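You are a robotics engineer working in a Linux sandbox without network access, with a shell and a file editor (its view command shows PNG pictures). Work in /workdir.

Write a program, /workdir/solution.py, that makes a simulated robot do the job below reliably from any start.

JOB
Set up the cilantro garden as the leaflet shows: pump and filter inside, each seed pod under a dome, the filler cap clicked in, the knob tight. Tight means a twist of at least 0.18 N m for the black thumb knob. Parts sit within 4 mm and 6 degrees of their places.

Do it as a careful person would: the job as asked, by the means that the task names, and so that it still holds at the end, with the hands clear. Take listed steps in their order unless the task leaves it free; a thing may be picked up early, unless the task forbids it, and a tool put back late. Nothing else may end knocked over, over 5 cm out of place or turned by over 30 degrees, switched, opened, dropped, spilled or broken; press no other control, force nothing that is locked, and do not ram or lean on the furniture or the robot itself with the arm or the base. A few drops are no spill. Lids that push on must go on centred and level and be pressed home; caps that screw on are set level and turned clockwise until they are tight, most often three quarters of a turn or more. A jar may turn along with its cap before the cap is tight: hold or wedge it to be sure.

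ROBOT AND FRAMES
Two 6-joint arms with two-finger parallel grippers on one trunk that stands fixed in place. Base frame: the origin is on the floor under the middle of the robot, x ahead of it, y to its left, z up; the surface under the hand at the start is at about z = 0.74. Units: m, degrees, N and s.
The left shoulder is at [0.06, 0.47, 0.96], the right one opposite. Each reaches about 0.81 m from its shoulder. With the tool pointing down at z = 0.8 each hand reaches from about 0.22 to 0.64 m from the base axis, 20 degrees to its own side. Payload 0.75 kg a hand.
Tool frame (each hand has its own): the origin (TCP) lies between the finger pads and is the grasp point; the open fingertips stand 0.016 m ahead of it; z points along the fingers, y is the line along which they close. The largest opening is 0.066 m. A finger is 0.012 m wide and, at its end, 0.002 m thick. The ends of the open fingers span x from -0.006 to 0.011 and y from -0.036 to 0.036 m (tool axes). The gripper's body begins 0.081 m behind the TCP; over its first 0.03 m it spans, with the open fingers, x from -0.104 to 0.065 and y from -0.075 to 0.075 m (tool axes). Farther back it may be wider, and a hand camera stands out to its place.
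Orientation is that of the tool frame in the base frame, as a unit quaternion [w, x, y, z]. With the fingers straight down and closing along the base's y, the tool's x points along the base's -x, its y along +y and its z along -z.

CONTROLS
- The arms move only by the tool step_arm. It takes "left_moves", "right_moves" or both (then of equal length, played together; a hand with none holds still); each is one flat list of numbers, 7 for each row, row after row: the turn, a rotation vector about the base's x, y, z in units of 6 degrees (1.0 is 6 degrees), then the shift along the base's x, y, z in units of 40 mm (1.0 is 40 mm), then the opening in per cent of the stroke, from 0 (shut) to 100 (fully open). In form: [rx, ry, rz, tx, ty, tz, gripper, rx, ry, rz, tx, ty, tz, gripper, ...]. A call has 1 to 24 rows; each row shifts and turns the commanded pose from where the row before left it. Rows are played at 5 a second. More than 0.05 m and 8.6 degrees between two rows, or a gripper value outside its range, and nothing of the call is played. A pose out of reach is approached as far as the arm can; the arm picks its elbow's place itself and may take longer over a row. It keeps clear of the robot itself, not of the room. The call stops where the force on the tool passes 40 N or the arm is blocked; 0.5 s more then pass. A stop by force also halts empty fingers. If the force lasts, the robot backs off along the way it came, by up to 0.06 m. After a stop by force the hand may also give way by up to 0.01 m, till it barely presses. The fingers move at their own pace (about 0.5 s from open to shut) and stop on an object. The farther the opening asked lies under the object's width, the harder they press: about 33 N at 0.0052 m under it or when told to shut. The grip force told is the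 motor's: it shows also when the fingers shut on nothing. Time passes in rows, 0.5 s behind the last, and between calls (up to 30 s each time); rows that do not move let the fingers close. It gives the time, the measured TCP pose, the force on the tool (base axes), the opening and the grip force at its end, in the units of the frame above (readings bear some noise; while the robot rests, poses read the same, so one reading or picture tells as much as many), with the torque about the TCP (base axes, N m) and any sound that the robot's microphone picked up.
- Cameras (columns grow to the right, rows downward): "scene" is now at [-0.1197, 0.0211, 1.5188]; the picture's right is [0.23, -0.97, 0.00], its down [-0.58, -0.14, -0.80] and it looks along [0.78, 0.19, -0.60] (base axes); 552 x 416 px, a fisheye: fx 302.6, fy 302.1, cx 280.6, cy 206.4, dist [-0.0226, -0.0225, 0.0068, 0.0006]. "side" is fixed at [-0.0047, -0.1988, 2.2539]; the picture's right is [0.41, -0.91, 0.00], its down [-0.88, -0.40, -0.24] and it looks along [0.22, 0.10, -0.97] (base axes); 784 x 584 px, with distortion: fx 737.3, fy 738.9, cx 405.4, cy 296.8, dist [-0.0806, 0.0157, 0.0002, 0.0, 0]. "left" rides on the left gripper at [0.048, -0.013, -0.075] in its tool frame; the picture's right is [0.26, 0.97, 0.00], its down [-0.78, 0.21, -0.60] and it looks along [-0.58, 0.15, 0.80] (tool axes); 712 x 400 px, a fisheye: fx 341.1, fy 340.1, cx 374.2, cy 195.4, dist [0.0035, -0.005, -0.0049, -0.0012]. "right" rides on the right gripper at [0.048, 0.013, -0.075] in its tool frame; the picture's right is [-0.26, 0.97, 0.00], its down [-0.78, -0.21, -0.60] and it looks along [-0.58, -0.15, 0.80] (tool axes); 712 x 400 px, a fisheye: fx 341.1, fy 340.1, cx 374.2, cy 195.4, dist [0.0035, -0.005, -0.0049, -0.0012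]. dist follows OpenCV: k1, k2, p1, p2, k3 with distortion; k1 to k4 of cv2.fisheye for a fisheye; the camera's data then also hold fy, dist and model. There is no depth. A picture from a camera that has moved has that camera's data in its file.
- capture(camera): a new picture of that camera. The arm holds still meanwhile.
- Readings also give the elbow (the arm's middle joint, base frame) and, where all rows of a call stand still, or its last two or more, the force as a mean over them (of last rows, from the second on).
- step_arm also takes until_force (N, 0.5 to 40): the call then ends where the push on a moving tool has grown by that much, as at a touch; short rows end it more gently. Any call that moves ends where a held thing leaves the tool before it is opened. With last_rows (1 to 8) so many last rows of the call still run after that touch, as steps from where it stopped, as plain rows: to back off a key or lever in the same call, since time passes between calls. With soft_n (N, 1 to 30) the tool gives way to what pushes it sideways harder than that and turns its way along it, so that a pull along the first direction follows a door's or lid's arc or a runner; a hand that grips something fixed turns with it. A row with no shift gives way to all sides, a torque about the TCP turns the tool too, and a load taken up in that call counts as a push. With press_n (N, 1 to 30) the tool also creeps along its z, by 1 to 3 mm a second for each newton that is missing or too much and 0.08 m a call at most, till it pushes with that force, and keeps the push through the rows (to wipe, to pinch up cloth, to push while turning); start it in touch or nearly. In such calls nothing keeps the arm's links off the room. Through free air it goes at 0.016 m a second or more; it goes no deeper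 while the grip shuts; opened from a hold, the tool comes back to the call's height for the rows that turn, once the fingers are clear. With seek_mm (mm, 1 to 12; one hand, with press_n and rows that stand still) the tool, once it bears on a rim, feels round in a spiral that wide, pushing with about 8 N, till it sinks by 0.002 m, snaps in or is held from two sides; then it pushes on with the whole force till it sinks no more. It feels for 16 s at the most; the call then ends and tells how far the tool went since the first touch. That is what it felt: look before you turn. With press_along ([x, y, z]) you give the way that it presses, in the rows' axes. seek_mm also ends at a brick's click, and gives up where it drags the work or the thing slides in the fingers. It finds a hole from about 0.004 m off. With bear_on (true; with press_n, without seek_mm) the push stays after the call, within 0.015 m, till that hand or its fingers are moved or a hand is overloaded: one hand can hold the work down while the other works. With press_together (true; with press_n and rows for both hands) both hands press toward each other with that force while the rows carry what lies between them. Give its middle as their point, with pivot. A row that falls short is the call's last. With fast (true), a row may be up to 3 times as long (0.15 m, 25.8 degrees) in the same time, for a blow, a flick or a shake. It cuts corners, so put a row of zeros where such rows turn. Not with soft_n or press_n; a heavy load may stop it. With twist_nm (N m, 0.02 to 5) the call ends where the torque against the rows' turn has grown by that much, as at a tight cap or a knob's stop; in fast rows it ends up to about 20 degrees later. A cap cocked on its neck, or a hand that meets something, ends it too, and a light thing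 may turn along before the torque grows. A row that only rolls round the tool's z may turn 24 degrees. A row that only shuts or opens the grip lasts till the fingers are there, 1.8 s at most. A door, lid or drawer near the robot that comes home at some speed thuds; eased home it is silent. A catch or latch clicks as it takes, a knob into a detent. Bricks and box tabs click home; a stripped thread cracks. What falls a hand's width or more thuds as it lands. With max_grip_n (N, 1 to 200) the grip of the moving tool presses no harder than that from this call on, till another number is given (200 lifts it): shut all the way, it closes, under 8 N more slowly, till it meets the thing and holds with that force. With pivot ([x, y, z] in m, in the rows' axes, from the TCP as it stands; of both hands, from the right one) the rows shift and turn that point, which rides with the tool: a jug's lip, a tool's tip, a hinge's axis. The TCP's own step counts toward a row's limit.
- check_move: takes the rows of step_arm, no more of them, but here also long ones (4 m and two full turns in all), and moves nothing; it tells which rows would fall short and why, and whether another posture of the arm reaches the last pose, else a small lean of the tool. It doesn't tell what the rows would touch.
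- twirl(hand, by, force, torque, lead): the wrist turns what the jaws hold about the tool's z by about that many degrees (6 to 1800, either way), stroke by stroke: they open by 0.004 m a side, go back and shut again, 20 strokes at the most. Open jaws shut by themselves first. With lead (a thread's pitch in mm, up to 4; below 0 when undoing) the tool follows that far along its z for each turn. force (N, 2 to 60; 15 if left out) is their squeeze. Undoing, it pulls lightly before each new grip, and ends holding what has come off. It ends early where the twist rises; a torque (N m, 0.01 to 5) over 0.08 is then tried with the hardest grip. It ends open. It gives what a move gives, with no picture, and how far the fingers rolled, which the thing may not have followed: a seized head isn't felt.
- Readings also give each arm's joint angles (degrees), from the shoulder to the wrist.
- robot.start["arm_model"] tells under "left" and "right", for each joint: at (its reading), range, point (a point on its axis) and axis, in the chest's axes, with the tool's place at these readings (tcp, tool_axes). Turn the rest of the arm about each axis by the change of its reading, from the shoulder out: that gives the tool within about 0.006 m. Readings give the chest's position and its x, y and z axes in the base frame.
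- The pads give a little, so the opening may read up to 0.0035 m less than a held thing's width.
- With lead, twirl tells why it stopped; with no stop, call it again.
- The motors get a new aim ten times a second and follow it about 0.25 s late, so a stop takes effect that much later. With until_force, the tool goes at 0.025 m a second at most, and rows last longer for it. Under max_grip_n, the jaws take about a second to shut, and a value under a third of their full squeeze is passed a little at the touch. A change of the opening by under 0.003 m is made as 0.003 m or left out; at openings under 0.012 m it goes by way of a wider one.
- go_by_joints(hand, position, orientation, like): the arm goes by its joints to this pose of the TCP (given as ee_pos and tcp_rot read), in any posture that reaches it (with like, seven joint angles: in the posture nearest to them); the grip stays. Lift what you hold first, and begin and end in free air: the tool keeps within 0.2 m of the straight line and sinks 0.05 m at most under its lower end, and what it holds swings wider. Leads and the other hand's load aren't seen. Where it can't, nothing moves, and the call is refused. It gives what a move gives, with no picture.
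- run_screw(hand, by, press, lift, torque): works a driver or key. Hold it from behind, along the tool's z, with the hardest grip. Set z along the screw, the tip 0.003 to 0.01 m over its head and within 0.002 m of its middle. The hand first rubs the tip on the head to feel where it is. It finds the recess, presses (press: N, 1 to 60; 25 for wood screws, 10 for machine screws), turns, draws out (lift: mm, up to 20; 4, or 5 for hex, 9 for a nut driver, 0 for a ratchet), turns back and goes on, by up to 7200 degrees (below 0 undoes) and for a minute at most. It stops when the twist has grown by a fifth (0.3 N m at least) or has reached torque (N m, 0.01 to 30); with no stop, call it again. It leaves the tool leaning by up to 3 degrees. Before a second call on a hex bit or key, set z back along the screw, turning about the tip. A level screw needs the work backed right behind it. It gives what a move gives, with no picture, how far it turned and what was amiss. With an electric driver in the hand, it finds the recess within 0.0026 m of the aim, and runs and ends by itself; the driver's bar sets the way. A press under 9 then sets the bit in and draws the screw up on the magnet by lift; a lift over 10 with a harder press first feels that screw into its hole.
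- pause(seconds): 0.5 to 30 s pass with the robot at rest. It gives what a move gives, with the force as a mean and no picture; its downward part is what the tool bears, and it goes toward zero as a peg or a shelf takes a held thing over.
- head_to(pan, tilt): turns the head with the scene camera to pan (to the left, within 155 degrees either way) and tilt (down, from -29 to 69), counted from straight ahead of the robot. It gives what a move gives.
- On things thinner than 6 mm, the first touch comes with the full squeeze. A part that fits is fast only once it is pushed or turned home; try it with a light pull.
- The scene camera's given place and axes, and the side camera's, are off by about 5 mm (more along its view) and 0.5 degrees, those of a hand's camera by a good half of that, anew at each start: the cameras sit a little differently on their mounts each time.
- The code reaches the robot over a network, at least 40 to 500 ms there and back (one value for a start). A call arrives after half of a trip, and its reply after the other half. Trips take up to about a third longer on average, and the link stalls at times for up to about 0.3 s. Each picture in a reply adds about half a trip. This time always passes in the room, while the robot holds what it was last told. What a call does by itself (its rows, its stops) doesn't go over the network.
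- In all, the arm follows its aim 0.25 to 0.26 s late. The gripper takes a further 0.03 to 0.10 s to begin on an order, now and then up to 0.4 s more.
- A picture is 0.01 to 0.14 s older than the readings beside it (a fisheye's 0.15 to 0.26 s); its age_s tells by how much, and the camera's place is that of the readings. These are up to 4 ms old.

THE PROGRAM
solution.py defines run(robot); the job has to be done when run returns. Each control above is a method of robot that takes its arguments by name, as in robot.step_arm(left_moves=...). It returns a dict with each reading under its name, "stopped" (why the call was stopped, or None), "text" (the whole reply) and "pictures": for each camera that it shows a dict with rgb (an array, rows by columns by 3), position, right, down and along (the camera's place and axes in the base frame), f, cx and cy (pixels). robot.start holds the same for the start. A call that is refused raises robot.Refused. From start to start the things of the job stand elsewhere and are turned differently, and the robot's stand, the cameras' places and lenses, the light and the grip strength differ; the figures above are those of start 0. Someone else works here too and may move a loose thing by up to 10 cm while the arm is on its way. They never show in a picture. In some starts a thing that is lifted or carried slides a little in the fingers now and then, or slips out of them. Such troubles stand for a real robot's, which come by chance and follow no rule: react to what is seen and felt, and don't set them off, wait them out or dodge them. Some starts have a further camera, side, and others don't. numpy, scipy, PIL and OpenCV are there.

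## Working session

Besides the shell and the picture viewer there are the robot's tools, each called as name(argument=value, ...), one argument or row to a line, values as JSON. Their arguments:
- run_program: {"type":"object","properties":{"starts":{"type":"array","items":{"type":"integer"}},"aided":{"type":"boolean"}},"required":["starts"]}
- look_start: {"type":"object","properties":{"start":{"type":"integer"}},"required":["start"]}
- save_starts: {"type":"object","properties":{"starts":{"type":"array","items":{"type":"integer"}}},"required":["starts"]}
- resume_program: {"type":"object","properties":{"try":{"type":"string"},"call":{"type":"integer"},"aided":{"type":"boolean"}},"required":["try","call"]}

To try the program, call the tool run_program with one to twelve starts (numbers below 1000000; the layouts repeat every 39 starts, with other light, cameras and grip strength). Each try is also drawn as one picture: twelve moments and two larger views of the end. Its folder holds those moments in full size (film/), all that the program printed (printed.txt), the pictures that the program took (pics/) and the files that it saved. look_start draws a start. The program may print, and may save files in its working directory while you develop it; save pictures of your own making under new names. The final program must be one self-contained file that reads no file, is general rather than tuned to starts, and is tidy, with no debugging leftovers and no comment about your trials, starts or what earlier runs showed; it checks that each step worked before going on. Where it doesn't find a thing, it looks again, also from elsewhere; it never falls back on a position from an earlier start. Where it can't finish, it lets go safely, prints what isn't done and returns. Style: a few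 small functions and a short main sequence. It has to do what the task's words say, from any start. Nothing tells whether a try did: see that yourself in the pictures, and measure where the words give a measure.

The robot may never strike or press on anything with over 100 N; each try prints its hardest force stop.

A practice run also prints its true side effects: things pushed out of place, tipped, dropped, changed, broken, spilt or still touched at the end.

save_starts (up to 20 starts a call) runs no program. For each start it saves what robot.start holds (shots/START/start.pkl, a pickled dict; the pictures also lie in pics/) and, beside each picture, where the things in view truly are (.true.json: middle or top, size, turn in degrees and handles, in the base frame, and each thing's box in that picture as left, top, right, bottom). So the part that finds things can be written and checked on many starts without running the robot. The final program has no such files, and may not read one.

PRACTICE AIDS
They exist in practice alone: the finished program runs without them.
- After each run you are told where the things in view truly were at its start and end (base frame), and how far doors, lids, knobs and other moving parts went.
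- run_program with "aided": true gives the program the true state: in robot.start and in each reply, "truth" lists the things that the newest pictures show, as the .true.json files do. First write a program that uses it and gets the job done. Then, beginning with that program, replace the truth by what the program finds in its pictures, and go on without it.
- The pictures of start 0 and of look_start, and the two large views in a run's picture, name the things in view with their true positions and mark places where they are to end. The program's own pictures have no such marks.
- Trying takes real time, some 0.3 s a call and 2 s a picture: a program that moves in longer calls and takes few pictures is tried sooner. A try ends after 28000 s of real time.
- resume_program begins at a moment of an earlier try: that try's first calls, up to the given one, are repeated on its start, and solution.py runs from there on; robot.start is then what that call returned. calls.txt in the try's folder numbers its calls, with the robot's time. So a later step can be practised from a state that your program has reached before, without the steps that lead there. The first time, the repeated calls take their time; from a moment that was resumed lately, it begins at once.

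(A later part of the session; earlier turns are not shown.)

```bash
cd /workdir/dev; cat src/3* src/4*
```

```text
# ---------------------------------------------------------------- pictures

# Colours against the table's wood, as logarithms of red / green, green / blue and green.
TONES = [("wood", 0, 0, 0), ("wood", 0.01, -0.02, -0.25), ("wood", 0, 0, 0.17), ("wood", -0.08, -0.08, 0.2),
         ("wood", 0.02, 0.02, -0.45), ("tan", -0.06, 0.01, 0.3), ("tan", -0.01, 0.11, -0.2),
         ("white", -0.26, -0.3, 0.65), ("white", -0.26, -0.32, 0.3), ("white", -0.28, -0.3, 1),
         ("clear", -0.21, -0.17, 0.25), ("dark", -0.2, -0.28, -0.55), ("dark", -0.16, -0.22, -1),
         ("dark", -0.19, -0.24, -0.2), ("brown", -0.05, -0.13, -0.45), ("brown", -0.05, -0.14, -0.1),
         ("red", 0.7, -0.25, -0.4),
         ("green", -0.65, 0.15, 0.38), ("green", -0.5, 0.12, 0),
         ("blue", -0.55, -0.75, 0), ("blue", -0.42, -0.55, -0.5), ("blue", -0.33, -0.47, 0.05)]


class View:
    """One fisheye picture, the pose of its camera and the mask of what is not covered."""

    def __init__(self, picture):
        self.lens, self.rgb = picture, picture["rgb"]
        self.pose = np.eye(4)
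        self.pose[:3] = np.c_[picture["right"], picture["down"], picture["along"], picture["position"]]
        self.pose = twist(untwist(self.pose))
        self.height, self.width = self.rgb.shape[:2]
        vivid = cv2.transform(self.soft(), np.eye(3) - 0.4 / 3)
        self.slopes = [np.int16(cv2.Sobel(vivid, cv2.CV_32F, *way, scale=16)) for way in ((1, 0), (0, 1))]
        self.grain = float(np.median(norm(self.slopes[0][::3, ::3], axis=2)))
        self.free = np.zeros((self.height, self.width), np.uint8)
        cv2.circle(self.free, (int(picture["cx"]), int(picture["cy"])), int(1.04 * picture["f"]), 1, -1)
        self.free[:3] = self.free[-3:] = self.free[:, :3] = self.free[:, -3:] = 0
        self.edge_maps = self.tones = None

    def soft(self):
        return cv2.GaussianBlur(self.rgb.astype(np.float32), (0, 0), 0.9)

    def warp(self, angle):
        return np.polyval([*self.lens["dist"][::-1], 1], np.minimum(angle ** 2, 1.7))

    def project(self, points):
        x, y, z = np.moveaxis(apply(inv(self.pose), points), -1, 0)
        radius = np.hypot(x, y) + 1e-12
        angle = np.arctan2(radius, z)
        scale, lens = angle * self.warp(angle) / radius, self.lens
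        return np.stack([lens["cx"] + lens["f"] * x * scale, lens["cy"] + lens["fy"] * y * scale], -1)

    def ground(self, pixels, z):
        """Where the rays of these pixels meet the height z."""
        flat = (np.asarray(pixels, float) - [self.lens["cx"], self.lens["cy"]]) / [self.lens["f"], self.lens["fy"]]
        angle = radius = norm(flat, axis=-1, keepdims=True)
        for _ in range(6):
            angle = radius / self.warp(angle)
        rays = np.concatenate([unit(flat) * np.sin(angle), np.cos(angle)], -1) @ self.pose[:3, :3].T
        return self.pose[:3, 3] + rays * (z - self.pose[2, 3]) / np.minimum(rays[..., 2:], -0.01)

    def sample(self, image, pixels):
        flat = np.asarray(pixels, np.float32).reshape(-1, 2)
        rows = np.resize(flat, (len(flat) // 512 + 1, 512, 2))
        values = cv2.remap(image, rows, None, cv2.INTER_LINEAR).reshape(-1, *image.shape[2:])
        return values[:len(flat)].reshape(np.shape(pixels)[:-1] + image.shape[2:])

    def coloured(self, *names):
        """The mask of the pixels that have one of these colours."""
        if self.tones is None:
            logs = np.log(self.soft() + 8)
            warmth = logs[..., 0] - logs[..., 2]
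            warm = (self.free > 0) & (warmth > 0.35) & (logs[..., 0] - logs[..., 1] < 0.5) & (logs[..., 1] > 4)
            usual = np.median(logs[warm], 0) if warm.sum() > 2000 else np.log(np.float32([128, 98, 72]))
            wood = np.float32((self.free > 0) & (np.abs(warmth - usual[0] + usual[2]) < 0.2) & (logs[..., 1] > usual[1] - 0.45))[..., None]
            near = cv2.blur(cv2.blur(np.dstack([logs * wood, wood]), (61, 61)), (61, 61))
            r, g, b = np.moveaxis(logs - (near[..., :3] + 0.002 * usual) / (near[..., 3:] + 0.002), -1, 0)
            self.tones, least = np.zeros_like(self.free), np.inf
            for k, (_, x, y, z) in enumerate(TONES):
                off = (r - g - x) ** 2 + (g - b - y) ** 2 + 0.16 * (g - z) ** 2
                self.tones[off < least], least = k, np.minimum(least, off)
        return np.uint8([tone[0] in names for tone in TONES])[self.tones]

    def silhouette(self, shape, T):
        mask, eye = np.zeros_like(self.free), self.pose[:3, 3]
        for points in shape.hulls:
            rays = apply(T, points) - eye
            rays = unit(rays[cv2.convexHull(np.float32(rays[:, :2] / np.minimum(rays[:, 2:], -0.005)), returnPoints=False)])
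            rim = rays + (np.roll(rays, -1, 0) - rays) * np.arange(8)[:, None] / 8
            cv2.fillPoly(mask, [np.int32(self.project(eye + rim.reshape(-1, 3)) * 4)], 1, shift=2)
        return mask

    def cover(self, corners):
        """Masks out the convex body with these corners."""
        share = np.linspace(0, 1, 7 if len(corners) < 20 else 1)[:, None, None, None]
        points = corners if len(share) == 1 else corners[:, None] * share + corners * (1 - share)
        hull = cv2.convexHull(np.clip(self.project(points.reshape(-1, 3)), -2000, 2000).astype(np.int32))
        cv2.fillConvexPoly(self.free, hull, 0)
        cv2.polylines(self.free, [hull], True, 0, 7)

    def contrast(self, gx, gy, a, b):
        """How plainly (0 to 1) an edge with the normal (a, b) shows in these slopes."""
        across, along = gx * a + gy * b, gy * a - gx * b
        g = np.sqrt(np.einsum("...i,...i", across, across)) - np.sqrt(np.einsum("...i,...i", along, along))
        return np.maximum(g, 0) / (np.abs(g) + 4 * self.grain)

    def normals(self, points, ways):
        pixels = self.project(points)
        way = unit(self.project(points + ways * 1e-4) - pixels)
        return pixels, np.c_[-way[:, 1], way[:, 0]]

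    def rates(self, points, frame):
        """The shift in pixels of the points for each unit of a twist in this frame."""
        axes = frame[:3, :3].T
        moves = np.concatenate([axes + 0 * points[:, None],
                                np.cross(np.radians(axes), (points - frame[:3, 3])[:, None]) * 1000], 1)
        shifts = self.project(points[:, None] + moves * 1e-5) - self.project(points)[:, None]
        return np.swapaxes(shifts, 1, 2) * ([1e5] * 3 + [1e2] * 3)

    def nearest_edges(self, pixels, normals, reach):
        """How far along each normal the picture has an edge, and how plain that is."""
        steps = np.arange(-reach - 0.5, reach + 0.6, 0.5)
        line = pixels[:, None] + normals[:, None] * steps[:, None]
        g = self.contrast(*(self.sample(s, line) for s in self.slopes), *normals.T[..., None, None])
        peaks = g[:, 1:-1] * (g[:, 1:-1] >= g[:, :-2]) * (g[:, 1:-1] > g[:, 2:])
        i, k = np.arange(len(g)), np.argmax(peaks * np.exp(-(steps[1:-1] / reach) ** 2), 1)
        a, b, c = g[i, k], g[i, k + 1], g[i, k + 2]
        offsets = steps[k + 1] + 0.25 * np.clip((a - c) / (a - 2 * b + c - 1e-6), -1, 1)
        return offsets, np.clip(2 * peaks[i, k] - 0.4, 0, 1)

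    def search(self, points, ways, frame, span, fine=2.0):
        """The twist within span that lays these edges best on the picture's."""
        if self.edge_maps is None:
            turns = np.arange(8, dtype=np.float32) * np.pi / 8
            self.edge_maps = np.array([np.uint8(255 * np.where(self.free, cv2.GaussianBlur(self.contrast(
                *self.slopes, np.cos(t), np.sin(t)), (0, 0), 0.8), 0.15)) for t in turns])
        some = np.linspace(0, len(points) - 1, min(200, len(points))).astype(int)
        (pixels, normals), rates = self.normals(points[some], ways[some]), self.rates(points[some], frame)
        counts = np.ceil(np.array(span) * np.sqrt((rates ** 2).sum(1).mean(0)) / fine).astype(int)
        twists = grid(*(np.linspace(-a, a, 2 * n + 1) for a, n in zip(span, counts)))
        kinds, scores = np.round(np.arctan2(normals[:, 1], normals[:, 0]) * 8 / np.pi).astype(int) % 8, []
        for batch in np.array_split(twists, len(twists) // 2000 + 1):
            u, v = (np.clip(batch @ rates[:, k].T + pixels[:, k] + 0.5, 0, size - 1).astype(int)
                    for k, size in enumerate((self.width, self.height)))
            scores.append(self.edge_maps[kinds, v, u].mean(1))
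        return twists[np.argmax(np.concatenate(scores))]

    def edges(self, shape, T, hidden=None):
        """The edges of a shape at T that should show, in the base frame."""
        points, ways = shape.outline(apply(inv(T), self.pose[:3, 3]))
        points, ways = apply(T, points), ways @ T[:3, :3].T
        shown = self.sample(self.free, self.project(points)) > 0
        if hidden:
            shown[shown] = ~hidden(points[shown], self.pose[:3, 3])
        return points[shown], ways[shown]

    def fit(self, shape, T, doubt, span=None, hidden=None, frame=None, reaches=(4, 3, 2, 2, 1.5)):
        """Moves a shape onto its edges in the picture, by a twist in frame that stays near doubt.

        Gives the pose, the share of its edges that were found and the information matrix."""
        frame = pose(T[:3, 3]) if frame is None else frame
        prior, x = (np.array(doubt) + 1e-7) ** -2, np.zeros(6)
        for k, reach in enumerate(((None,) if span else ()) + reaches):
            move = frame @ twist(x) @ inv(frame)
            if k in (0, 1 if span else 0, 3):
                points, ways = self.edges(shape, move @ T, hidden)
                points, ways = apply(inv(move), points), ways @ move[:3, :3]
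            if len(points) < 12:
                return T, 0.0, np.zeros((6, 6))
            if reach is None:
                x = self.search(points, ways, frame, span)
                continue
            pixels, normals = self.normals(apply(move, points), ways @ move[:3, :3].T)
            offsets, plain = self.nearest_edges(pixels, normals, reach)
            J, step = np.einsum("ni,nij->nj", normals, self.rates(apply(move, points), frame @ pose(x[:3]))), np.zeros(6)
            for _ in range(4):
                weighted = J.T * plain / (4 + ((offsets - J @ step) * 6 / reach) ** 2)
                step = np.linalg.solve(weighted @ J + np.diag(prior), weighted @ offsets - prior * x)
            x = x + step
        return frame @ twist(x) @ inv(frame) @ T, np.mean(plain * (np.abs(offsets - J @ step) < 1)), weighted @ J


FINGER_EDGE = np.array([[14.8, 17.8, -19], [8.4, 0.15, 16.5], [-1.7, -0.15, 15.5], [-16.3, 4.1, -25.1]]) / 1000
FINGER = np.array([[8.4, 0, 16.5], [-1.7, 0, 15.5], [8.4, 2, 16.5], [-1.7, 2, 15.5],
                   [20, 5, -38], [-25, 6.5, -50], [20, 33, -48], [-25, 30, -50]]) / 1000
KNUCKLE = np.array([[x, y, z] for y in (6, 33) for x, z in (
    (19, -39), (27, -42), (31, -47), (30, -55), (20, -60), (24, -80), (-25, -80), (-25, -50))]) / 1000


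def both_fingers(points, gap):
    return [(points + [0, gap / 2, 0]) * [1, sign, 1] for sign in (-1, 1)]


class FingerEdges:
    def __init__(self, gap):
        corners = np.array(both_fingers(FINGER_EDGE, gap))
        sides = np.diff(corners, axis=1)[:, :, None]
        self.points = (corners[:, :-1, None] + sides * np.linspace(0.1, 0.9, 16)[:, None]).reshape(-1, 3)
        self.ways = np.repeat(unit(sides), 16, 2).reshape(-1, 3)

    def outline(self, _):
        return self.points, self.ways


def nominal_mount(side):
    s = SIGN[side]
    return twist(untwist(np.array([[0.2563 * s, -0.7756, -0.5769, 0.0483], [0.9666, 0.2059 * s, 0.1526 * s, -0.0128 * s],
                                   [0, -0.5967, 0.8025, -0.0745], [0, 0, 0, 1]])))


def true_mount(picture, side, gap):
    """The hand camera's pose in the frame of the fingers, from where they show in its picture."""
    view = View(picture)
    view.pose = nominal_mount(side)
    fingers, _, _ = view.fit(FingerEdges(gap), np.eye(4), [0.004] * 3 + [0.3] * 3, [0.009] * 3 + [0] * 3,
                             frame=pose(view.pose[:3, 3]), reaches=(3, 2, 2, 1.5))
    return inv(fingers) @ view.pose


# ---------------------------------------------------------------- arms

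SIGN = {"left": 1, "right": -1}
UPPER_ARM, FOREARM, WRIST = np.array([0.0595, 0, 0.3]), 0.3, 0.2
LOWEST = np.array([-130, -95, 14, -110, 12, -168])
HIGHEST = np.array([130, 66, 165, 110, 120, 168])
FRICTION, FRICTION_BY_REACH = np.array([0.24, 0.1, 0.34, 0.12, 0.1, 0.24]), np.array([0, 1.38, 0, 0, 0, 0])
SAG = np.array([0, 1.1, 1.1, 0, 0, 0])
STIFFNESS = np.array([80, 170, 225, 44, 87, 25])
DOUBT = np.array([0.8] * 3 + [2.0] * 3 + [0.001] * 3 + [0.3] * 3 + [0.002] * 3)
OPEN = 0.066
PAD = pose((0.003, 0, 0.011))
BODY = np.vstack([grid((-35, 0, 35), np.linspace(-75, 75, 7), (-81, -115)),
                  grid((-104, -80, -55), (-35, -12, 12, 35), (-81, -110, -140)),
                  grid((45, 65), (-30, 0, 30), (-65, -90, -115)),
                  grid((-40, 0, 40), (-40, 0, 40), (-150, -190, -230))]) / 1000


def shoulder(side):
    return np.array([0.06, 0.47 * SIGN[side], 0.96])


def forward(side, q):
    waist = spin(2, q[..., 0])
    forearm = waist @ spin(1, q[..., 1] + q[..., 2])
    T = forearm @ spin(2, q[..., 3]) @ spin(1, q[..., 4]) @ spin(2, q[..., 5])
    elbow = shoulder(side) + (waist @ spin(1, q[..., 1]))[..., :3, :3] @ UPPER_ARM
    T[..., :3, 3] = elbow + forearm[..., :3, 2] * FOREARM + T[..., :3, 2] * WRIST
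    return T


def backward(side, T):
    x, y, z = np.moveaxis(T[..., :3, 3] - T[..., :3, 2] * WRIST - shoulder(side), -1, 0)
    upper, offset = norm(UPPER_ARM), np.arctan2(UPPER_ARM[0], UPPER_ARM[2])
    bend = np.arccos(np.clip((x * x + y * y + z * z - upper ** 2 - FOREARM ** 2) / (2 * upper * FOREARM), -1, 1))
    slope = np.arctan2(np.hypot(x, y), z) - np.arctan2(FOREARM * np.sin(bend), upper + FOREARM * np.cos(bend))
    q = np.degrees([np.arctan2(y, x), slope - offset, bend + offset])
    W = spin(1, -q[1] - q[2]) @ spin(2, -q[0]) @ T
    wrist = np.degrees([np.arctan2(W[..., 1, 2], W[..., 0, 2]), np.radians(lean(W)),
                        np.arctan2(W[..., 2, 1], -W[..., 2, 0])])
    return np.moveaxis(np.concatenate([q, wrist]), 0, -1)


def give(side, q, force):
    """How far the joints' aims have to lead them for the tool to push with this force."""
    levers = (forward(side, q + 0.01 * np.eye(6)) - forward(side, q))[:, :3, 3] / np.radians(0.01)
    return np.degrees(levers @ force / STIFFNESS)


def down(at, yaw=0, pitch=0):
    """The tool pointing down at a place, its fingers swung out by pitch toward the direction yaw."""
    return pose(at) @ spin(2, yaw) @ spin(1, 180 - np.asarray(pitch))


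def hand_points(gap):
    """Points all over the gripper, in the tool's frame."""
    tip, base = (np.vstack([c, (c + c[[1, 3, 0, 2]]) / 2]) for c in (FINGER[:4], FINGER[4:]))
    finger = tip + (base - tip) * np.linspace(0, 1, 10)[:, None, None]
    return np.vstack(both_fingers(np.vstack([*finger, KNUCKLE]), gap) + [BODY])


def carried(T, points):
    """The points at each of many poses."""
    return points @ np.swapaxes(T[..., :3, :3], -1, -2) + T[..., None, :3, 3]


class Arm:
    """One arm, with the errors of its readings: six joint offsets, a tool offset and a base offset."""

    def __init__(self, robot, side):
        self.robot, self.side = robot, side
        self.errors, self.doubt, self.lead = np.zeros(15), DOUBT, np.zeros(6)
        self.opening, self.parked = 100.0, True
        self.meant = self.push = None
        self.axis = np.array([0, 0, -1.0])
        self.load = self.held = self.width = None
        self.note(robot.start)
        self.mount = true_mount(robot.start["pictures"][side], side, self.gap)

    def note(self, reply):
        w, *axis = reply[self.side + "_tcp_rot"]
        turn = unit(np.array(axis)) * 2 * np.degrees(np.arctan2(norm(axis), w))
        self.q = backward(self.side, pose(reply[self.side + "_ee_pos"], turn))
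        self.gap, self.reply = reply[self.side + "_finger_gap"], reply
        if self.push is None or reply.get("stopped"):
            self.meant, self.push = self.q, None
        self.force = np.array(reply.get(self.side + "_mean force") or reply[self.side + "_force"])
        return reply

    def hand(self, q=None, errors=None):
        """Where the tool truly is at these joint readings."""
        q, e = self.q if q is None else q, self.errors if errors is None else errors
        return pose(e[12:]) @ forward(self.side, q + e[:6]) @ twist(e[6:12])

    def camera(self, q, errors=None):
        return self.hand(q, errors) @ self.mount

    def joints(self, T):
        e = self.errors
        return backward(self.side, pose(-e[12:]) @ T @ inv(twist(e[6:12]))) - e[:6]

    def play(self, path, pushes=None, **options):
        """Plays joint places as rows. A joint's aim leads it by its friction, so that it arrives.

        With pushes, the tool is in touch and pushes with these forces; its aim then does not follow the readings."""
        def aim(q, push):
            return forward(self.side, q + self.lead + (0 if push is None else give(self.side, q, push)))
        last, rows = self.meant, []
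        old = aim(last, self.push)
        for q, self.push in zip(path, pushes or [None] * len(path)):
            friction = FRICTION + FRICTION_BY_REACH * norm((backed(forward(self.side, q), WRIST)[:3, 3] - shoulder(self.side))[:2])
            moved = np.abs(q - last) > np.where((q - last) * self.lead > 0, 0, 0.03 + friction / 12)
            self.lead, last = np.where(moved, np.sign(q - last) * friction, self.lead), np.where(moved, q, last)
            new = aim(last, self.push)
            row = np.r_[untwist(new @ inv(old))[3:] / 6, (new - old)[:3, 3] / 0.04]
            count = int(max(norm(row[:3]) / 1.4, norm(row[3:]) / 1.2)) + 1
            rows += [[*row / count, self.opening]] * count
            old, self.meant = new, last
        return self.send(rows, **options)

    def send(self, rows, **options):
        for row in rows:
            self.axis = apply(pose(turn=np.multiply(row[:3], 6)), self.axis)
        for k in range(0, len(rows), 24):
            moves = {self.side + "_moves": [float(x) for x in np.ravel(rows[k:k + 24])]}
            if self.note(self.robot.step_arm(**moves, **options))["stopped"]:
                break
        return self.reply["stopped"]

    def rows(self, way, pace=0.04):
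        """The joint places way(0) to way(1) in steps of at most pace, easing off at the end."""
        shares = np.linspace(0, 1, 25)
        T = forward(self.side, np.array([way(t) for t in shares]))
        steps = [max(norm((b - a)[:3, 3]) / pace, norm(untwist(inv(a) @ b)[3:]) / min(7, 1200 * pace))
                 for a, b in zip(T, T[1:])]
        length = np.r_[0, np.cumsum(steps)]
        marks = np.linspace(0, length[-1], int(length[-1]) + 2)[1:]
        if length[-1] * pace > 0.02:
            marks = np.r_[marks[:-1], length[-1] - 0.2 * marks[0], length[-1]]
        return [way(t) for t in np.interp(marks, length, shares)]

    def straight(self, start, end, pace=0.025):
        x = untwist(inv(start) @ end)
        return self.rows(lambda t: self.joints(start @ twist(x * t)), pace)

    def curved(self, start, end, bow=0.0):
        """The way by the joints between two poses. It does not sag, and bows up and toward the shoulder by bow."""
        first, last = self.joints(start), self.joints(end)

        def way(t):
            T = self.hand(first + (last - first) * t)
            inward = unit((shoulder(self.side) - T[:3, 3]) * [1, 1, 0]) + [0, 0, 0.5]
            T = raised(T, max(0, start[2, 3] + (end - start)[2, 3] * t - T[2, 3]))
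            return self.joints(pose(inward * bow * np.sin(np.pi * t)) @ T)
        return self.rows(way)

    def line(self, *poses, pace=0.025, **options):
        starts = (self.hand(self.meant),) + poses
        return self.play(sum((self.straight(a, b, pace) for a, b in zip(starts, poses)), []), **options)

    def work(self, *steps, pace=0.003, **options):
        """Goes through poses in touch with something; each step is a pose and the force to push with there."""
        path, pushes, start = [], [np.zeros(3) if self.push is None else self.push], self.hand(self.meant)
        for T, force in steps:
            rows = self.straight(start, T, pace)
            rows += rows[-1:] * int(norm(force - pushes[-1]) / 5 + 1)
            pushes += [*np.linspace(pushes[-1], force, len(rows))[1:], np.array(force, float)]
            path, start = path + rows, T
        return self.play(path, pushes[1:], **options)

    def settle(self, T, within=0.001, tries=3):
        for _ in range(tries):
            now = self.hand()
            if norm((T - now)[:3, 3] * [1, 1, 0.6]) < within and norm(untwist(inv(now) @ T)[3:]) < within * 800:
                break
            self.line(T)

    def anchor(self):
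        """Gives the arm its aim anew, so that the aim's axis is known: round it, the wrist alone can roll."""
        aim = forward(self.side, self.q - SAG)
        half, self.axis = cv2.Rodrigues(aim[:3, :3])[0].ravel() / 2, aim[:3, 2]
        self.note(self.robot.go_by_joints(hand=self.side, position=aim[:3, 3].tolist(),
                                          orientation=np.r_[np.cos(norm(half)), unit(half) * np.sin(norm(half))].tolist()))

    def roll(self, angle, step, **options):
        count, self.push = int(abs(angle) / step) + 1, None
        return self.send([[*self.axis * angle / count / 6, 0, 0, 0, self.opening]] * count, **options)

    def shift(self, way, count=1, **options):
        """Moves the aim by this much, wherever the tool has got to."""
        return self.send([[0, 0, 0, *np.array(way) / count / 0.04, self.opening]] * count, **options)

    def spread(self, gap, **options):
        self.opening = float(np.clip(100 * gap / OPEN, 0, 100))
        return self.shift((0, 0, 0), **options)
```

```bash
cd /workdir/dev; cat src/5*
```

```text
# ---------------------------------------------------------------- what is where

CELL = 0.004
FIELD = grid(0.12 + CELL * np.arange(190), CELL * np.arange(-180, 180), [0]).reshape(190, 360, 3)


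def cells(points):
    return np.int32(np.clip(np.round((points - FIELD[0, 0])[..., :2] / CELL), 0, np.array(FIELD.shape[:2]) - 1))


class Thing:
    def __init__(self, kind, T):
        self.kind, self.shape, self.pose = kind, kind.shape, T
        self.home = self.seat = None
        self.sightings = []

    def middle(self):
        return apply(self.pose, self.shape.middle)

    def distance(self, points):
        return self.shape.distance(apply(inv(self.pose), points))


def hidden_by(things):
    def hidden(points, eye):
        out, ways = np.zeros(len(points), bool), unit(eye - points)
        for thing in things:
            low, high = thing.shape.low - 0.001, thing.shape.high + 0.001
            starts, rays = apply(inv(thing.pose), points), ways @ thing.pose[:3, :3] + 1e-9
            first, last = np.sort([(low - starts) / rays, (high - starts) / rays], 0)
            first, last = np.maximum(first.max(1), 0.002), np.minimum(last.min(1), norm(eye - points, axis=1))
            met = (first < last) & ~out
            if met.any():
                steps = np.linspace(first[met], last[met], 32)[..., None]
                out[met] = (thing.shape.distance(starts[met] + rays[met] * steps) < 0.0005).any(0)
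        return out
    return hidden


def flatten(U, T):
    """The pose U, kept at the height and tilt of T."""
    return pose([*U[:2, 3], T[2, 3]], (0, 0, heading(U @ inv(T)))) @ pose(-T[:3, 3]) @ T


def colour_map(views, colours, z):
    """The share of the views that show each cell of the field, at this height, in one of these colours."""
    field, shown, weight = FIELD + [0, 0, z], 0, 0.3
    for view in views:
        pixels, near = view.project(field), norm(field - view.pose[:3, 3], axis=2) ** -2
        shown = shown + near * view.sample(view.coloured(*colours) * view.unknown, pixels)
        weight = weight + near * view.sample(view.unknown, pixels)
    return np.float32((shown + 0.1) / weight)


def guesses(views, kind, rest, count, area):
    """Likely poses of a kind on the table: where the views show its colour on its footprint and not around it."""
    shape, upright = kind.shape, lean(rest) < 1
    heights = apply(rest, shape.hulls[-1 if kind is GAUGE else 0])[:, 2]
    shown = np.mean([colour_map(views, kind.colours, TABLE + heights.min() + share * np.ptp(heights))
                     for share in (0.1, 0.5, 0.9)], 0) ** 2
    yaws = np.arange(0, 360 / (len(kind.turns) if upright else 1), 16 if len(kind.turns) == ROUND else 6)
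    poses = spin(2, yaws) @ pose(-apply(rest, shape.middle) * [1, 1, 0]) @ rest
    scores, size = [], int(shape.radius / CELL) + 8
    for T in poses:
        foot = np.zeros((2 * size + 1,) * 2, np.uint8)
        for points in shape.hulls:
            cv2.fillConvexPoly(foot, cv2.convexHull(np.int32(8 * (apply(T, points)[:, 1::-1] / CELL + size))), 1, shift=3)
        halo = cv2.dilate(foot, np.ones((9, 9))) - cv2.dilate(foot, np.ones((3, 3)))
        scores.append(cv2.filter2D(shown, -1, foot / foot.sum() - halo / halo.sum()))
    best, turn, out = np.max(scores, 0) * area, np.argmax(scores, 0), []
    flips = [0] if len(yaws) == 1 else [0, 45, 90, 135] if upright and shape.radius < 0.05 else [0, 180]
    while len(out) < count and best.max() > 0.02:
        i, j = np.unravel_index(best.argmax(), best.shape)
        out.append([pose(FIELD[i, j] + [0, 0, TABLE], (0, 0, flip)) @ poses[turn[i, j]] for flip in flips])
        cv2.circle(best, (int(j), int(i)), int(min(shape.radius, 0.04) / CELL), 0, -1)
    return sum(out, [])


def judge(views, kind, T, hidden):
    """Fits a guess in the views that show it best. Gives how well it agrees with them, and its pose."""
    shape, worth = kind.shape, []
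    for view in views:
        points = apply(T, shape.skin[::len(shape.skin) // 40])
        worth.append((view.sample(view.unknown, view.project(points)) > 0).mean() ** 2
                     / norm(points.mean(0) - view.pose[:3, 3]))
    scores, weights = [0], [0.05]
    for rank, k in enumerate(np.argsort(worth)[::-1][:4]):
        if worth[k] > 0.1 and (rank < 2 or max(scores) > 0.1):
            view, reach = views[k], 0.008 + shape.radius / 20
            span = [reach, reach, 0, 0, 0, (0 if len(kind.turns) == ROUND and lean(T) < 1 else 0.7 / shape.radius)]
            U, share, _ = view.fit(shape, T, [0.004, 0.004, 0.002, 0.5, 0.5, 4], span if rank == 0 else None, hidden,
                                   pose(apply(T, shape.middle)))
            inside = view.silhouette(shape, U)
            around = (cv2.dilate(inside, np.ones((9, 9))) - cv2.dilate(inside, np.ones((3, 3)))) * view.unknown
            colour, inside = view.coloured(*kind.colours), inside * view.unknown
            match = (colour * inside).sum() / (inside.sum() + 1) - (colour * around).sum() / (around.sum() + 1)
            scores.append(share * max(0, match))
            weights.append(worth[k])
            T = flatten(U, T) if rank == 0 else T
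    return np.average(scores, weights=weights), T


class Head:
    """The scene camera, with the error of its given pose."""

    def __init__(self):
        self.errors, self.doubt = np.zeros(6), np.array([0.005] * 3 + [0.5] * 3)

    def camera(self, given, errors=None):
        return given @ twist(self.errors if errors is None else errors)


class Shot:
    """Where a camera was for one picture, and how that place changes with each error of its arm or head."""

    def __init__(self, rig, reading):
        self.rig, self.reading = rig, reading
        self.rates = np.transpose([untwist(rig.camera(reading, rig.errors + nudge) @ inv(self.camera())) / nudge.sum()
                                   for nudge in np.diag(rig.doubt) / 100])

    def camera(self):
        return self.rig.camera(self.reading)


class World:
    def __init__(self, robot):
        self.robot, self.head = robot, Head()
        self.arms = [Arm(robot, side) for side in SIGN]
        self.things, self.gone, self.bare = [], [], FIELD[..., 0] < 0
        self.plate = Thing(PLATE, pose((0, 0, 0.78)))
        DBG("world", self)

    def of(self, kind):
        return [thing for thing in self.things if thing.kind is kind]

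    def take(self, thing):
        self.things.remove(thing)
        self.forget(thing)
        thing.home = thing.seat = None
        return thing

    def forget(self, thing):
        """Parts a thing that moves from its sightings. They still tell about the arms."""
        self.gone.append(Thing(thing.kind, thing.pose))
        self.gone[-1].sightings, thing.sightings = thing.sightings, []

    def garden(self):
        return [thing for thing in self.things if thing.kind is TANK or thing.home is not None]

    def move_garden(self, move):
        for thing in self.garden():
            self.forget(thing)
            thing.pose = move @ thing.pose

    def hidden(self, *but):
        return hidden_by([thing for thing in self.things if thing not in but] + [self.plate])

    def picture(self, arm=None):
        """A view from the hand of an arm, or else from the head."""
        name = arm.side if arm else "scene"
        if arm:
            arm.note(self.robot.pause(seconds=0.5))
        view = View(self.robot.capture(camera=name)["pictures"][name])
        view.shot = Shot(arm, arm.q) if arm else Shot(self.head, view.pose)
        if arm:
            view.pose = arm.mount
            for corners in both_fingers(FINGER, arm.gap) + both_fingers(KNUCKLE, arm.gap):
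                view.cover(corners)
        view.pose = view.shot.camera()
        for other in () if arm else self.arms:
            view.cover(apply(other.hand(), hand_points(other.gap)))
        view.bare = view.free
        for holder in [arm] if arm else self.arms:
            if holder.load:
                load = view.silhouette(holder.load.shape, holder.hand() @ holder.held)
                view.free = view.free * (1 - cv2.dilate(load, np.ones((9, 9) if arm else (3, 3))))
        DBG("view", view)
        return view

    def chart(self, views):
        """Maps the table: its outline, and the part of it that is not taken up by anything but known things."""
        self.mark_known(views, self.things)
        self.bare |= colour_map(views, ("wood", "tan"), TABLE) > 0.6
        wood = np.uint8(self.bare)
        for thing in self.things:
            cv2.fillConvexPoly(wood, cv2.convexHull(cells(apply(thing.pose, thing.shape.points))[:, ::-1].copy()), 1)
        wood = cv2.morphologyEx(cv2.morphologyEx(wood, cv2.MORPH_CLOSE, np.ones((5, 5))), cv2.MORPH_OPEN, np.ones((7, 7)))
        outline = max(cv2.findContours(wood, cv2.RETR_EXTERNAL, cv2.CHAIN_APPROX_SIMPLE)[0], key=cv2.contourArea)
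        self.table = cv2.erode(cv2.fillConvexPoly(0 * wood, cv2.convexHull(outline), 1), np.ones((5, 5)))
        self.wood = cv2.morphologyEx(cv2.fillPoly(0 * wood, [outline], 1), cv2.MORPH_CLOSE, np.ones((21, 21)),
                                     borderValue=0)
        wall = FIELD[..., 1] < FIELD[self.wood > 0, 1].min()
        leaflet = (self.wood == 0) & (FIELD[..., 0] > 0.58) & (FIELD[..., 1] < 0.3)
        self.room = CELL * (cv2.distanceTransform(np.uint8(~wall & ~leaflet), cv2.DIST_L2, 5) - 1)

    def clearance(self, points, *but, slack=0.0):
        """How far each set of points stays from the table, the wall, the leaflet, the robot and the things."""
        i, j = np.moveaxis(cells(points), -1, 0)
        out = np.minimum(points[..., 2] - TABLE, self.room[i, j] - 0.005 + slack)
        for thing in self.things + [self.plate]:
            if thing not in but:
                near = norm(points - thing.middle(), axis=-1) < thing.shape.radius + 0.04
                out[near] = np.minimum(out[near], thing.distance(points[near]) - 0.008 * (thing is self.plate))
        return out.min(-1)

    def mark_known(self, views, things):
        for view in views:
            view.unknown = view.free * (1 - view.silhouette(PLATE.shape, self.plate.pose))
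            for thing in things:
                own = cv2.dilate(view.coloured(*thing.kind.colours), np.ones((5, 5)))
                view.unknown *= 1 - own * cv2.dilate(view.silhouette(thing.shape, thing.pose), np.ones((3, 3)))

    def align(self, view):
        """Turns a hand's view till all known things lie on their edges."""
        points, ways = np.hstack([view.edges(thing.shape, thing.pose, self.hidden(thing)) for thing in self.things])
        for span, fine in ((7, 3), (1.5, 1.5)) if len(points) > 60 else ():
            view.pose = view.pose @ inv(twist(view.search(points, ways, view.pose, [0] * 3 + [span] * 3, fine)))

    def survey(self, views):
        """Finds all things and the arms' errors from a view of the head and views of the hands."""
        self.find(views[:1])
        for view in views:
            if view is not views[0]:
                view.pose = view.shot.camera()
                self.align(view)
            self.sight(view, [0.008, 0.008, 0, 0, 0, 0])
            self.adjust()
        for _ in range(2):
            self.things, self.bare = [], FIELD[..., 0] < 0
            for view in views:
                view.pose = view.shot.camera()
            self.find(views)
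            for view in views:
                self.sight(view)
            self.adjust()
        self.chart(views)

    def find(self, views):
        """Looks for the things that are not known yet, in those parts of the views that known things leave free."""
        self.chart(views)
        for kinds in KINDS * 2:
            if all(len(self.of(kind)) == len(kind.homes) for kind in kinds):
                continue
            self.mark_known(views, self.things)
            found = []
            for kind in kinds:
                if len(self.of(kind)) < len(kind.homes):
                    found += [(*judge(views, kind, T, self.hidden()), kind)
                              for T in guesses(views, kind, kind.rest, 2 * sum(len(k.homes) for k in kinds) + 1, self.table)]
            for score, T, kind in sorted(found, key=lambda f: -f[0]):
                thing = Thing(kind, T)
                skin = apply(T, kind.shape.skin[::20])
                if score > 0.1 and all(other.distance(skin).min() > -0.002 and norm((
                        other.middle() - thing.middle())[:2]) > 0.02 for other in self.things):
                    if len(self.of(kind)) < len(kind.homes):
                        self.things.append(thing)
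                        DBG('found', thing, score)

    def sight(self, view, span=None):
        """Notes where this view shows the known things."""
        for thing in self.things:
            near = norm(thing.middle() - view.pose[:3, 3]) < 0.55 or view.shot.rig is self.head
            if near and (thing.home is None or thing.kind is DECK):
                U, share, H = view.fit(thing.shape, thing.pose, [0.006] * 3 + [1.5] * 2 + [3], span, self.hidden(thing))
                if share > 0.45:
                    spread = inv(H + np.diag([1e3] * 3 + [1e-3] * 3)) + np.diag([0.0007 ** 2] * 3 + [0.3 ** 2] * 3)
                    thing.sightings.append((view.shot, inv(view.pose) @ U, inv(spread)))

    def adjust(self):
        """Finds the errors of arms and cameras, and the places of the things, that best agree with all sightings."""
        rigs, marks = self.arms + [self.head], [thing for thing in self.things + self.gone if thing.sightings]
        first = dict(zip(rigs, np.cumsum([0] + [len(rig.errors) for rig in rigs])))
        prior = np.r_[(*(rig.doubt for rig in rigs), np.tile([0.05, 0.05, 10], len(marks)))] ** -2.0
        fixed = len(prior) - 3 * len(marks)
        for softness in (100, 20, 8):
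            A, b = np.diag(prior), -prior * np.r_[(*(rig.errors for rig in rigs), np.zeros(3 * len(marks)))]
            cameras = {shot: shot.camera() for shot in {s[0] for thing in marks for s in thing.sightings}}
            for k, thing in enumerate(marks):
                for shot, seen, W in thing.sightings:
                    U = cameras[shot] @ seen
                    miss = np.r_[(U - thing.pose)[:3, 3], untwist(U @ thing.pose.T * np.pad(np.ones((3, 3)), (0, 1)))[3:]]
                    J = np.c_[shot.rates, -np.eye(6)[:, [0, 1, 5]]]
                    J[:3, :-3] += np.cross(np.radians(shot.rates[3:].T), U[:3, 3]).T
                    columns = np.r_[first[shot.rig] + np.arange(len(shot.rig.errors)), fixed + 3 * k + np.arange(3)]
                    weighted = J.T @ W / (1 + miss @ W @ miss / softness)
                    A[np.ix_(columns, columns)] += weighted @ J
                    b[columns] -= weighted @ miss
            step = np.linalg.solve(A, b)
            for rig in rigs:
                rig.errors = rig.errors + step[first[rig]:][:len(rig.errors)]
            for thing, (x, y, yaw) in zip(marks, step[fixed:].reshape(-1, 3)):
                thing.pose = pose(thing.pose[:3, 3] + [x, y, 0], (0, 0, yaw)) @ pose(-thing.pose[:3, 3]) @ thing.pose
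        for thing in self.things:
            if thing.seat is not None and thing.kind is not DECK:
                thing.pose = self.of(thing.kind.on)[0].pose @ thing.seat
```

```bash
cd /workdir/dev; cat src/6*
```

```text
# ---------------------------------------------------------------- planning

LEANS = np.arange(-130, 131, 10)
SLACK, RELEASE, HOVER = 0.012, 0.006, 0.05
NO_WAY = 1e3


class Trouble(Exception):
    """A step did not work. It may name the thing that has to be looked at again."""

    def __init__(self, message, thing=None):
        super().__init__(message)
        self.thing = thing


def strain(arm, poses):
    """What it costs an arm to hold its tool at these poses: little, unless a joint is near its end."""
    q = arm.joints(poses)
    margin = np.minimum(q - LOWEST, HIGHEST - q).min(-1)
    return np.where(margin > 3, np.maximum(0, 1 - margin / 25) ** 2 * 3, NO_WAY)


def effort(world, arm, poses, gap, *but):
    """What it costs to grip or let go at each of these tool poses."""
    cost = strain(arm, poses) + strain(arm, raised(poses, 0.04)) / 3 + ((180 - lean(poses)) / 30) ** 2
    fine = (cost < NO_WAY / 3) & (lean(poses) > 112)
    points = hand_points(gap)
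    clear = world.clearance(carried(poses[fine], np.vstack([points, points[::3] - [0, 0, 0.03]])), *but)
    cost[fine] += np.where(clear > 0.001, np.maximum(0, 1 - clear / 0.007) ** 2 * 3, NO_WAY)
    return np.where(fine, cost, NO_WAY)


def best_grasp(world, thing, goal, arms=None, at_home=False):
    """The cheapest way to carry a thing to a pose: its cost, the arm, the tool in the thing's frame and the width."""
    kind, best = thing.kind, (NO_WAY, None, None, None)
    for arm, (grip, width) in itertools.product(arms or world.arms, kind.grips):
        tools = kind.turns[:, None] @ grip @ spin(1, 180 - LEANS) @ inv(PAD)
        if strain(arm, thing.pose @ tools).min() < NO_WAY:
            pick = effort(world, arm, thing.pose @ tools, min(OPEN, width + SLACK))
            place = effort(world, arm, goal @ tools, width + RELEASE, thing).min(0)
            if at_home:
                place[LEANS != 0 if kind is KNOB else tools[0, :, 2, 0] < -0.55] = NO_WAY
            cost = pick + place + 40 * norm((grip[:3, 3] - kind.shape.middle) * [1, 1, kind is POST])
            k = np.unravel_index(cost.argmin(), cost.shape)
            if cost[k] < best[0]:
                best = cost[k], arm, tools[k], width
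    return best


def free_spots(world, thing, near, taken=()):
    """Poses on the table where a thing could wait, the best first."""
    free = world.wood.copy()
    for points in [apply(t.pose, t.shape.points) for t in world.things if t is not thing] + list(taken):
        cv2.fillConvexPoly(free, cv2.convexHull(cells(points)[:, ::-1].copy()), 0)
    free[FIELD[..., 0] < 0.22] = 0
    room, shape = cv2.distanceTransform(free, cv2.DIST_L2, 5) * CELL, thing.shape
    reach = np.min([norm((FIELD - shoulder(side))[..., :2], axis=2) for side in SIGN], 0)
    worth = 5 * np.minimum(room, shape.radius + 0.045) - norm((FIELD - near)[..., :2], axis=2) - 3 * np.maximum(0, reach - 0.52)
    worth[room < min(shape.radius, 0.04) + 0.012] = -9
    rest = pose(-apply(thing.kind.rest, shape.middle) * [1, 1, 0]) @ thing.kind.rest
    while worth.max() > -9:
        i, j = np.unravel_index(worth.argmax(), worth.shape)
        cv2.circle(worth, (int(j), int(i)), 10, -9, -1)
        for yaw in [0] if len(thing.kind.turns) == ROUND else range(0, 360, 45):
            T = pose(FIELD[i, j] + [0, 0, TABLE], (0, 0, yaw)) @ rest
            if room[tuple(cells(apply(T, shape.points)).T)].min() > 0.012:
                yield T


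# ---------------------------------------------------------------- moving and looking

def check_grip(arm):
    if arm.load and arm.gap < arm.width - 0.008:
        thing, arm.load = arm.load, None
        thing.pose = arm.hand() @ arm.held
        raise Trouble(f"the {thing.kind.name} slipped out of the fingers", thing)


def lifted(arm, T, level):
    """The pose T, raised as near to this level as the arm can."""
    poses = np.array([raised(T, height) for height in np.linspace(0, max(0, level - T[2, 3]), 12)])
    return poses[np.cumprod(strain(arm, poses[1:]) < NO_WAY).sum()]


def route(world, arm, start, end):
    """The joint places of a way that goes up, across as low and as directly as is clear, and down."""
    points, ways = hand_points(max(arm.gap, arm.opening / 100 * OPEN))[::2], []
    if arm.load:
        points = np.vstack([points, apply(arm.held, arm.load.shape.points[::3])])
    wanted = 0.008 if np.abs(arm.joints(end) - arm.joints(start)).max() < 8 else 0.022
    for rise, bow in sorted(grid(np.arange(0, 0.25, 0.02), (0, 0.06, 0.12)), key=sum):
        a, b = (lifted(arm, T, min(start[2, 3], end[2, 3]) + rise) for T in (start, end))
        way = arm.curved(a, b, bow)
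        q = np.linspace([arm.joints(a)] + way[:-1], way, 4)[1:].reshape(-1, 6)
        beyond = max(0, (LOWEST - q).max(), (q - HIGHEST).max())
        clear = world.clearance(carried(arm.hand(q), points), slack=wanted - 0.002).min() - 0.002 * beyond
        ways.append((clear - (rise + bow) / 50, a, way, b))
        if clear > wanted:
            break
    DBG("route", rise, bow, clear, beyond)
    _, a, way, b = ways[-1] if clear > wanted else max(ways, key=lambda w: w[0])
    up, down_ = (arm.straight(U, V, 0.035) if abs((U - V)[2, 3]) > 0.002 else [] for U, V in ((start, a), (b, end)))
    return up + way + down_


def travel(world, arm, T):
    """Takes the tool and its load to a pose, clear of everything between."""
    for other in world.arms:
        if other is not arm and not other.parked:
            park(world, other)
    arm.parked = False
    stopped = arm.play(route(world, arm, arm.hand(), T))
    check_grip(arm)
    if stopped:
        raise Trouble(f"the {arm.side} arm was stopped on its way: {stopped}")


def park(world, arm):
    arm.parked, arm.opening = True, arm.opening if arm.load else 100
    travel(world, arm, down((0.25, 0.42 * SIGN[arm.side], 1.1)))
    arm.parked = True


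def look(world, arm):
    """Takes a picture with the hand, and learns from all known things in it."""
    view = world.picture(arm)
    world.sight(view)
    world.adjust()
    view.pose = view.shot.camera()
    return view


def locate(world, view, thing, loose=False):
    """Where this view shows a thing that should stand at its known place, or None."""
    doubt = [0.004, 0.004, 0.003, 3, 3, 4] if loose else [0.003, 0.003, 0.001, 0.4, 0.4, 2]
    fits = [view.fit(thing.shape, thing.pose, doubt, span, world.hidden(thing), pose(thing.middle()))
            for span in (None, [0.008, 0.008, 0, 0, 0, 0.2 / thing.shape.radius * (len(thing.kind.turns) < ROUND)])]
    T, share, _ = fits[int(fits[1][1] > fits[0][1] + 0.03)]
    DBG("locate", view, thing, T, share)
    return T if share > (0.25 if thing.kind is DOME else 0.35) else None


def check_hold(world, arm, view):
    """Measures how the load lies in the fingers. It may have slid down in them."""
    view.free, free = view.bare, view.free
    hand, shape, hidden = arm.hand(), arm.load.shape, world.hidden()
    fits = [(view.fit(shape, raised(hand @ arm.held, -slid), [0.0015, 0.0007, 0.002, 1, 2, 1], None, hidden, hand @ PAD), odds)
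            for slid, odds in ((0, 0), (0.004, 0.02), (0.008, 0.04))]
    fits.append((view.fit(shape, hand @ arm.held, [0.003, 0.0007, 0.003, 2, 5, 2], [0.007, 0, 0.007, 0, 10, 0], hidden,
                          hand @ PAD), 0.1))
    (T, share, _), _ = max(fits, key=lambda fit: fit[0][1] - fit[1])
    DBG("hold", view, arm.load, T, share, hand @ arm.held)
    view.free = free
    if share > 0.3:
        arm.held = inv(hand) @ T


# ---------------------------------------------------------------- handling

def pick(world, thing, arm, tool, width):
    arm.opening = 100
    travel(world, arm, backed(thing.pose @ tool, HOVER))
    seen = locate(world, look(world, arm), thing)
    if seen is None:
        raise Trouble(f"the {thing.kind.name} is not where it was", thing)
    arm.opening = min(100, 100 * (width + SLACK) / OPEN)
    arm.line(backed(seen @ tool, 0.03))
    arm.settle(backed(seen @ tool, 0.03), 0.002, 1)
    arm.line(backed(seen @ tool, 0.002), pace=0.012)
    arm.settle(seen @ tool, 0.0013)
    arm.spread(0, max_grip_n=thing.kind.squeeze)
    DBG("grip", arm, thing, seen @ tool)
    if not width - 0.005 < arm.gap < width + 0.003:
        arm.spread(width + SLACK)
        arm.line(backed(arm.hand(), HOVER))
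        raise Trouble(f"the fingers missed the {thing.kind.name}", thing)
    held = inv(arm.hand()) @ seen
    held[1, 3] = inv(tool)[1, 3]
    arm.load, arm.held, arm.width = world.take(thing), held, width
    arm.line(raised(arm.hand(), 0.03), pace=0.015)
    check_grip(arm)


def best_turn(world, arm, goal, heights):
    """Of the poses at which the load looks the same as at goal, the one that the arm reaches best."""
    goals = goal @ arm.load.kind.turns
    tools = goals @ inv(arm.held)
    cost = effort(world, arm, raised(tools, heights[0]), arm.width + RELEASE) + strain(arm, raised(tools, heights[1]))
    return arm.load.kind.turns[np.argmin(cost + np.abs(arm.joints(tools) - arm.q)[:, 5] / 300)]


def let_go(world, arm):
    thing = arm.load
    thing.pose = arm.hand() @ arm.held
    arm.spread(arm.width + RELEASE)
    arm.load = None
    world.things.append(thing)
    start = arm.hand(arm.meant)
    arm.line(backed(start, 0.02), backed(start, HOVER), pace=0.015)
    arm.spread(OPEN)
    return thing


def set_down(world, arm, goal):
    goal = goal @ best_turn(world, arm, goal, (0, 0.03))
    travel(world, arm, raised(goal, 0.02) @ inv(arm.held))
    check_hold(world, arm, look(world, arm))
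    arm.line(raised(goal, 0.008) @ inv(arm.held))
    arm.settle(raised(goal, 0.008) @ inv(arm.held), 0.002)
    arm.line(raised(goal, -0.001) @ inv(arm.held), pace=0.004)
    arm.settle(raised(goal, -0.001) @ inv(arm.held), 0.002, 1)
    thing = let_go(world, arm)
    thing.pose = flatten(thing.pose, goal)
    look(world, arm)


def put_aside(world, thing, near, taken=(), then=None):
    """Moves a thing to a free spot; with then, to one from which it can be carried on to that pose."""
    start, plans = thing.pose, []
    for spot in itertools.islice(free_spots(world, thing, near, taken), 60):
        plan = best_grasp(world, thing, spot)
        if then is not None and plan[0] < NO_WAY:
            thing.pose = spot
            plan = (plan[0] + best_grasp(world, thing, then, at_home=True)[0],) + plan[1:]
            thing.pose = start
        plans += [(plan, spot)] * int(plan[0] < NO_WAY)
        if len(plans) > 5:
            break
    if not plans:
        raise Trouble(f"there is no way to move the {thing.kind.name}")
    plan, spot = min(plans, key=lambda p: p[0][0])
    pick(world, thing, *plan[1:])
    set_down(world, plan[1], spot)


def enter(world, arm, goal, steps):
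    """Takes the load through the steps of an entry, and tells whether it got in."""
    turns = arm.load.kind.turns
    turn = turns[effort(world, arm, goal @ turns @ steps[1][0] @ inv(turns) @ inv(arm.held), arm.width).argmin()]
    way = [(goal @ turn @ T @ inv(arm.held @ turn), (goal @ turn)[:3, :3] @ force) for T, force in steps]
    first, last = way[0][0], way[-1][0]
    if arm.push is None:
        arm.line(raised(first, max(0, (arm.hand() - first)[2, 3] - 0.004)), first, pace=0.012)
        arm.settle(first, 0.001)
        DBG("over", arm, goal, first)
    arm.work(*way[arm.push is None:])
    DBG("in", arm, goal, last)
    return ((last - arm.hand()) @ arm.held)[:3, 3] @ unit(way[-1][1]) < 0.0035


def lower(world, arm, goal):
    """Takes the load down into its seat at goal, and tells whether it got there."""
    kind = arm.load.kind

    def tool(height):
        return raised(goal, height) @ inv(arm.held)

    def above(height):
        return (inv(goal) @ arm.hand() @ arm.held)[2, 3] - height
    if not kind.entries:
        arm.line(tool(kind.depth + 0.004))
        arm.settle(tool(kind.depth + 0.004), 0.0013)
        DBG("over", arm, goal, tool(kind.depth + 0.004))
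    if not all(enter(world, arm, goal, steps) for steps in kind.entries):
        return False
    while above(kind.drop) > 0.025:
        height = above(0.02)
        if arm.work((tool(height), (0, 0, 0)), pace=0.007) or above(height) > 0.01:
            return False
    arm.work((tool(kind.drop), (0, 0, 0)), *[(tool(kind.drop), (0, 0, -kind.push))] * 2, pace=0.007)
    DBG("in", arm, goal, tool(kind.drop))
    return above(kind.drop) < (0.016 if kind is KNOB else 0.004 if kind.drop else 0.0025)


def over(base, home, kind):
    return raised(base.pose @ home, kind.depth + 0.014)


def sight_base(world, view, base):
    seen = locate(world, view, base, loose=base.kind in (POST, LAMP))
    if seen is None:
        raise Trouble(f"the {base.kind.name} is not where it was", base)
    return seen


def rehearse(world, arm, T, base):
    """Sights a base with the empty hand from where its load will hide it. Gives the shot and the base's pose in it."""
    arm.opening = 100
    travel(world, arm, T)
    view = look(world, arm)
    return view.shot, inv(view.pose) @ sight_base(world, view, base)


def recall(world, view, base, shot, seen):
    """The pose of a base that the load hides, if the head shows that the tank has stayed in its place."""
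    tank = world.of(TANK)[0]
    if norm((sight_base(world, world.picture(), tank) - tank.pose)[:2, 3]) > 0.004:
        raise Trouble("the tank has moved", tank)
    T, share, _ = view.fit(base.shape, shot.camera() @ seen, [0.001, 0.001, 0.0005, 0.2, 0.2, 0.5], None, world.hidden(base))
    DBG("locate", view, base, T, share)
    DBG("recall", diff(T, shot.camera() @ seen))
    return T if share > 0.5 else shot.camera() @ seen


def insert(world, arm, base, home, rehearsal):
    """Brings the load over its home on the base, and into it."""
    kind = arm.load.kind
    home = home @ best_turn(world, arm, base.pose @ home, (kind.drop, kind.depth + 0.012))
    travel(world, arm, over(base, home, kind) @ inv(arm.held))
    if kind is KNOB:
        arm.anchor()
    for _ in range(4):
        view = look(world, arm)
        check_hold(world, arm, view)
        seen = recall(world, view, base, *rehearsal) if rehearsal else sight_base(world, view, base)
        if lower(world, arm, seen @ home):
            if not kind.drop:
                arm.work((arm.hand(), (0, 0, -1)))
            return
        arm.line(raised(seen @ home, kind.depth + 0.014) @ inv(arm.held), pace=0.012)
        check_grip(arm)
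    raise Trouble(f"the {kind.name} did not go in", base)


def tighten(world, arm):
    for _ in range(4):
        arm.push = None
        reply = arm.note(world.robot.twirl(hand=arm.side, by=1080, force=15, torque=0.3, lead=0.8))
        DBG("twirl", reply["text"][-600:], arm.hand())
        if reply["stopped"]:
            return


def check_seat(world, arm, thing, base):
    """Looks whether a thing sits at its home. If it does not, it counts as loose again."""
    for _ in range(2):
        view = look(world, arm)
        seen, under = locate(world, view, thing, loose=True), locate(world, view, base)
        if seen is not None:
            miss = inv((base.pose if under is None else under) @ thing.seat) @ seen
            DBG("seat", thing.kind.name, mm(miss), "%.1f" % (1e3 * norm(apply(miss, thing.shape.middle) - thing.shape.middle)))
            if norm(apply(miss, thing.shape.middle) - thing.shape.middle) < 0.004 and lean(miss) < 6:
                return
        arm.line(lifted(arm, arm.hand(), arm.hand()[2, 3] + 0.02) @ pose((0.015, 0, 0)))
    thing.home = thing.seat = None
    raise Trouble(f"the {thing.kind.name} does not sit in its place", thing)


def install(world, kind, home):
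    base = world.of(kind.on)[0]
    goal = base.pose @ raised(home, kind.drop)
    plans = [(best_grasp(world, thing, goal, at_home=True), thing) for thing in world.of(kind) if thing.home is None]
    if not plans:
        raise Trouble(f"a {kind.name} is missing")
    plan, thing = min(plans, key=lambda p: p[0][0])
    if plan[0] >= NO_WAY:
        put_aside(world, thing, goal[:3, 3], then=goal)
        plan = best_grasp(world, thing, goal, at_home=True)
        if plan[0] >= NO_WAY:
            raise Trouble(f"the {kind.name} can't be brought to its place", thing)
    arm = plan[1]
    DBG("plan", thing, plan)
    rehearsal = rehearse(world, arm, over(base, home, kind) @ plan[2], base) if kind in (DECK, LAMP, KNOB) else None
    pick(world, thing, *plan[1:])
    insert(world, arm, base, home, rehearsal)
    if kind is KNOB:
        tighten(world, arm)
    let_go(world, arm)
    thing.pose, thing.home, thing.seat = base.pose @ home, home, home
    check_seat(world, arm, thing, base)
```

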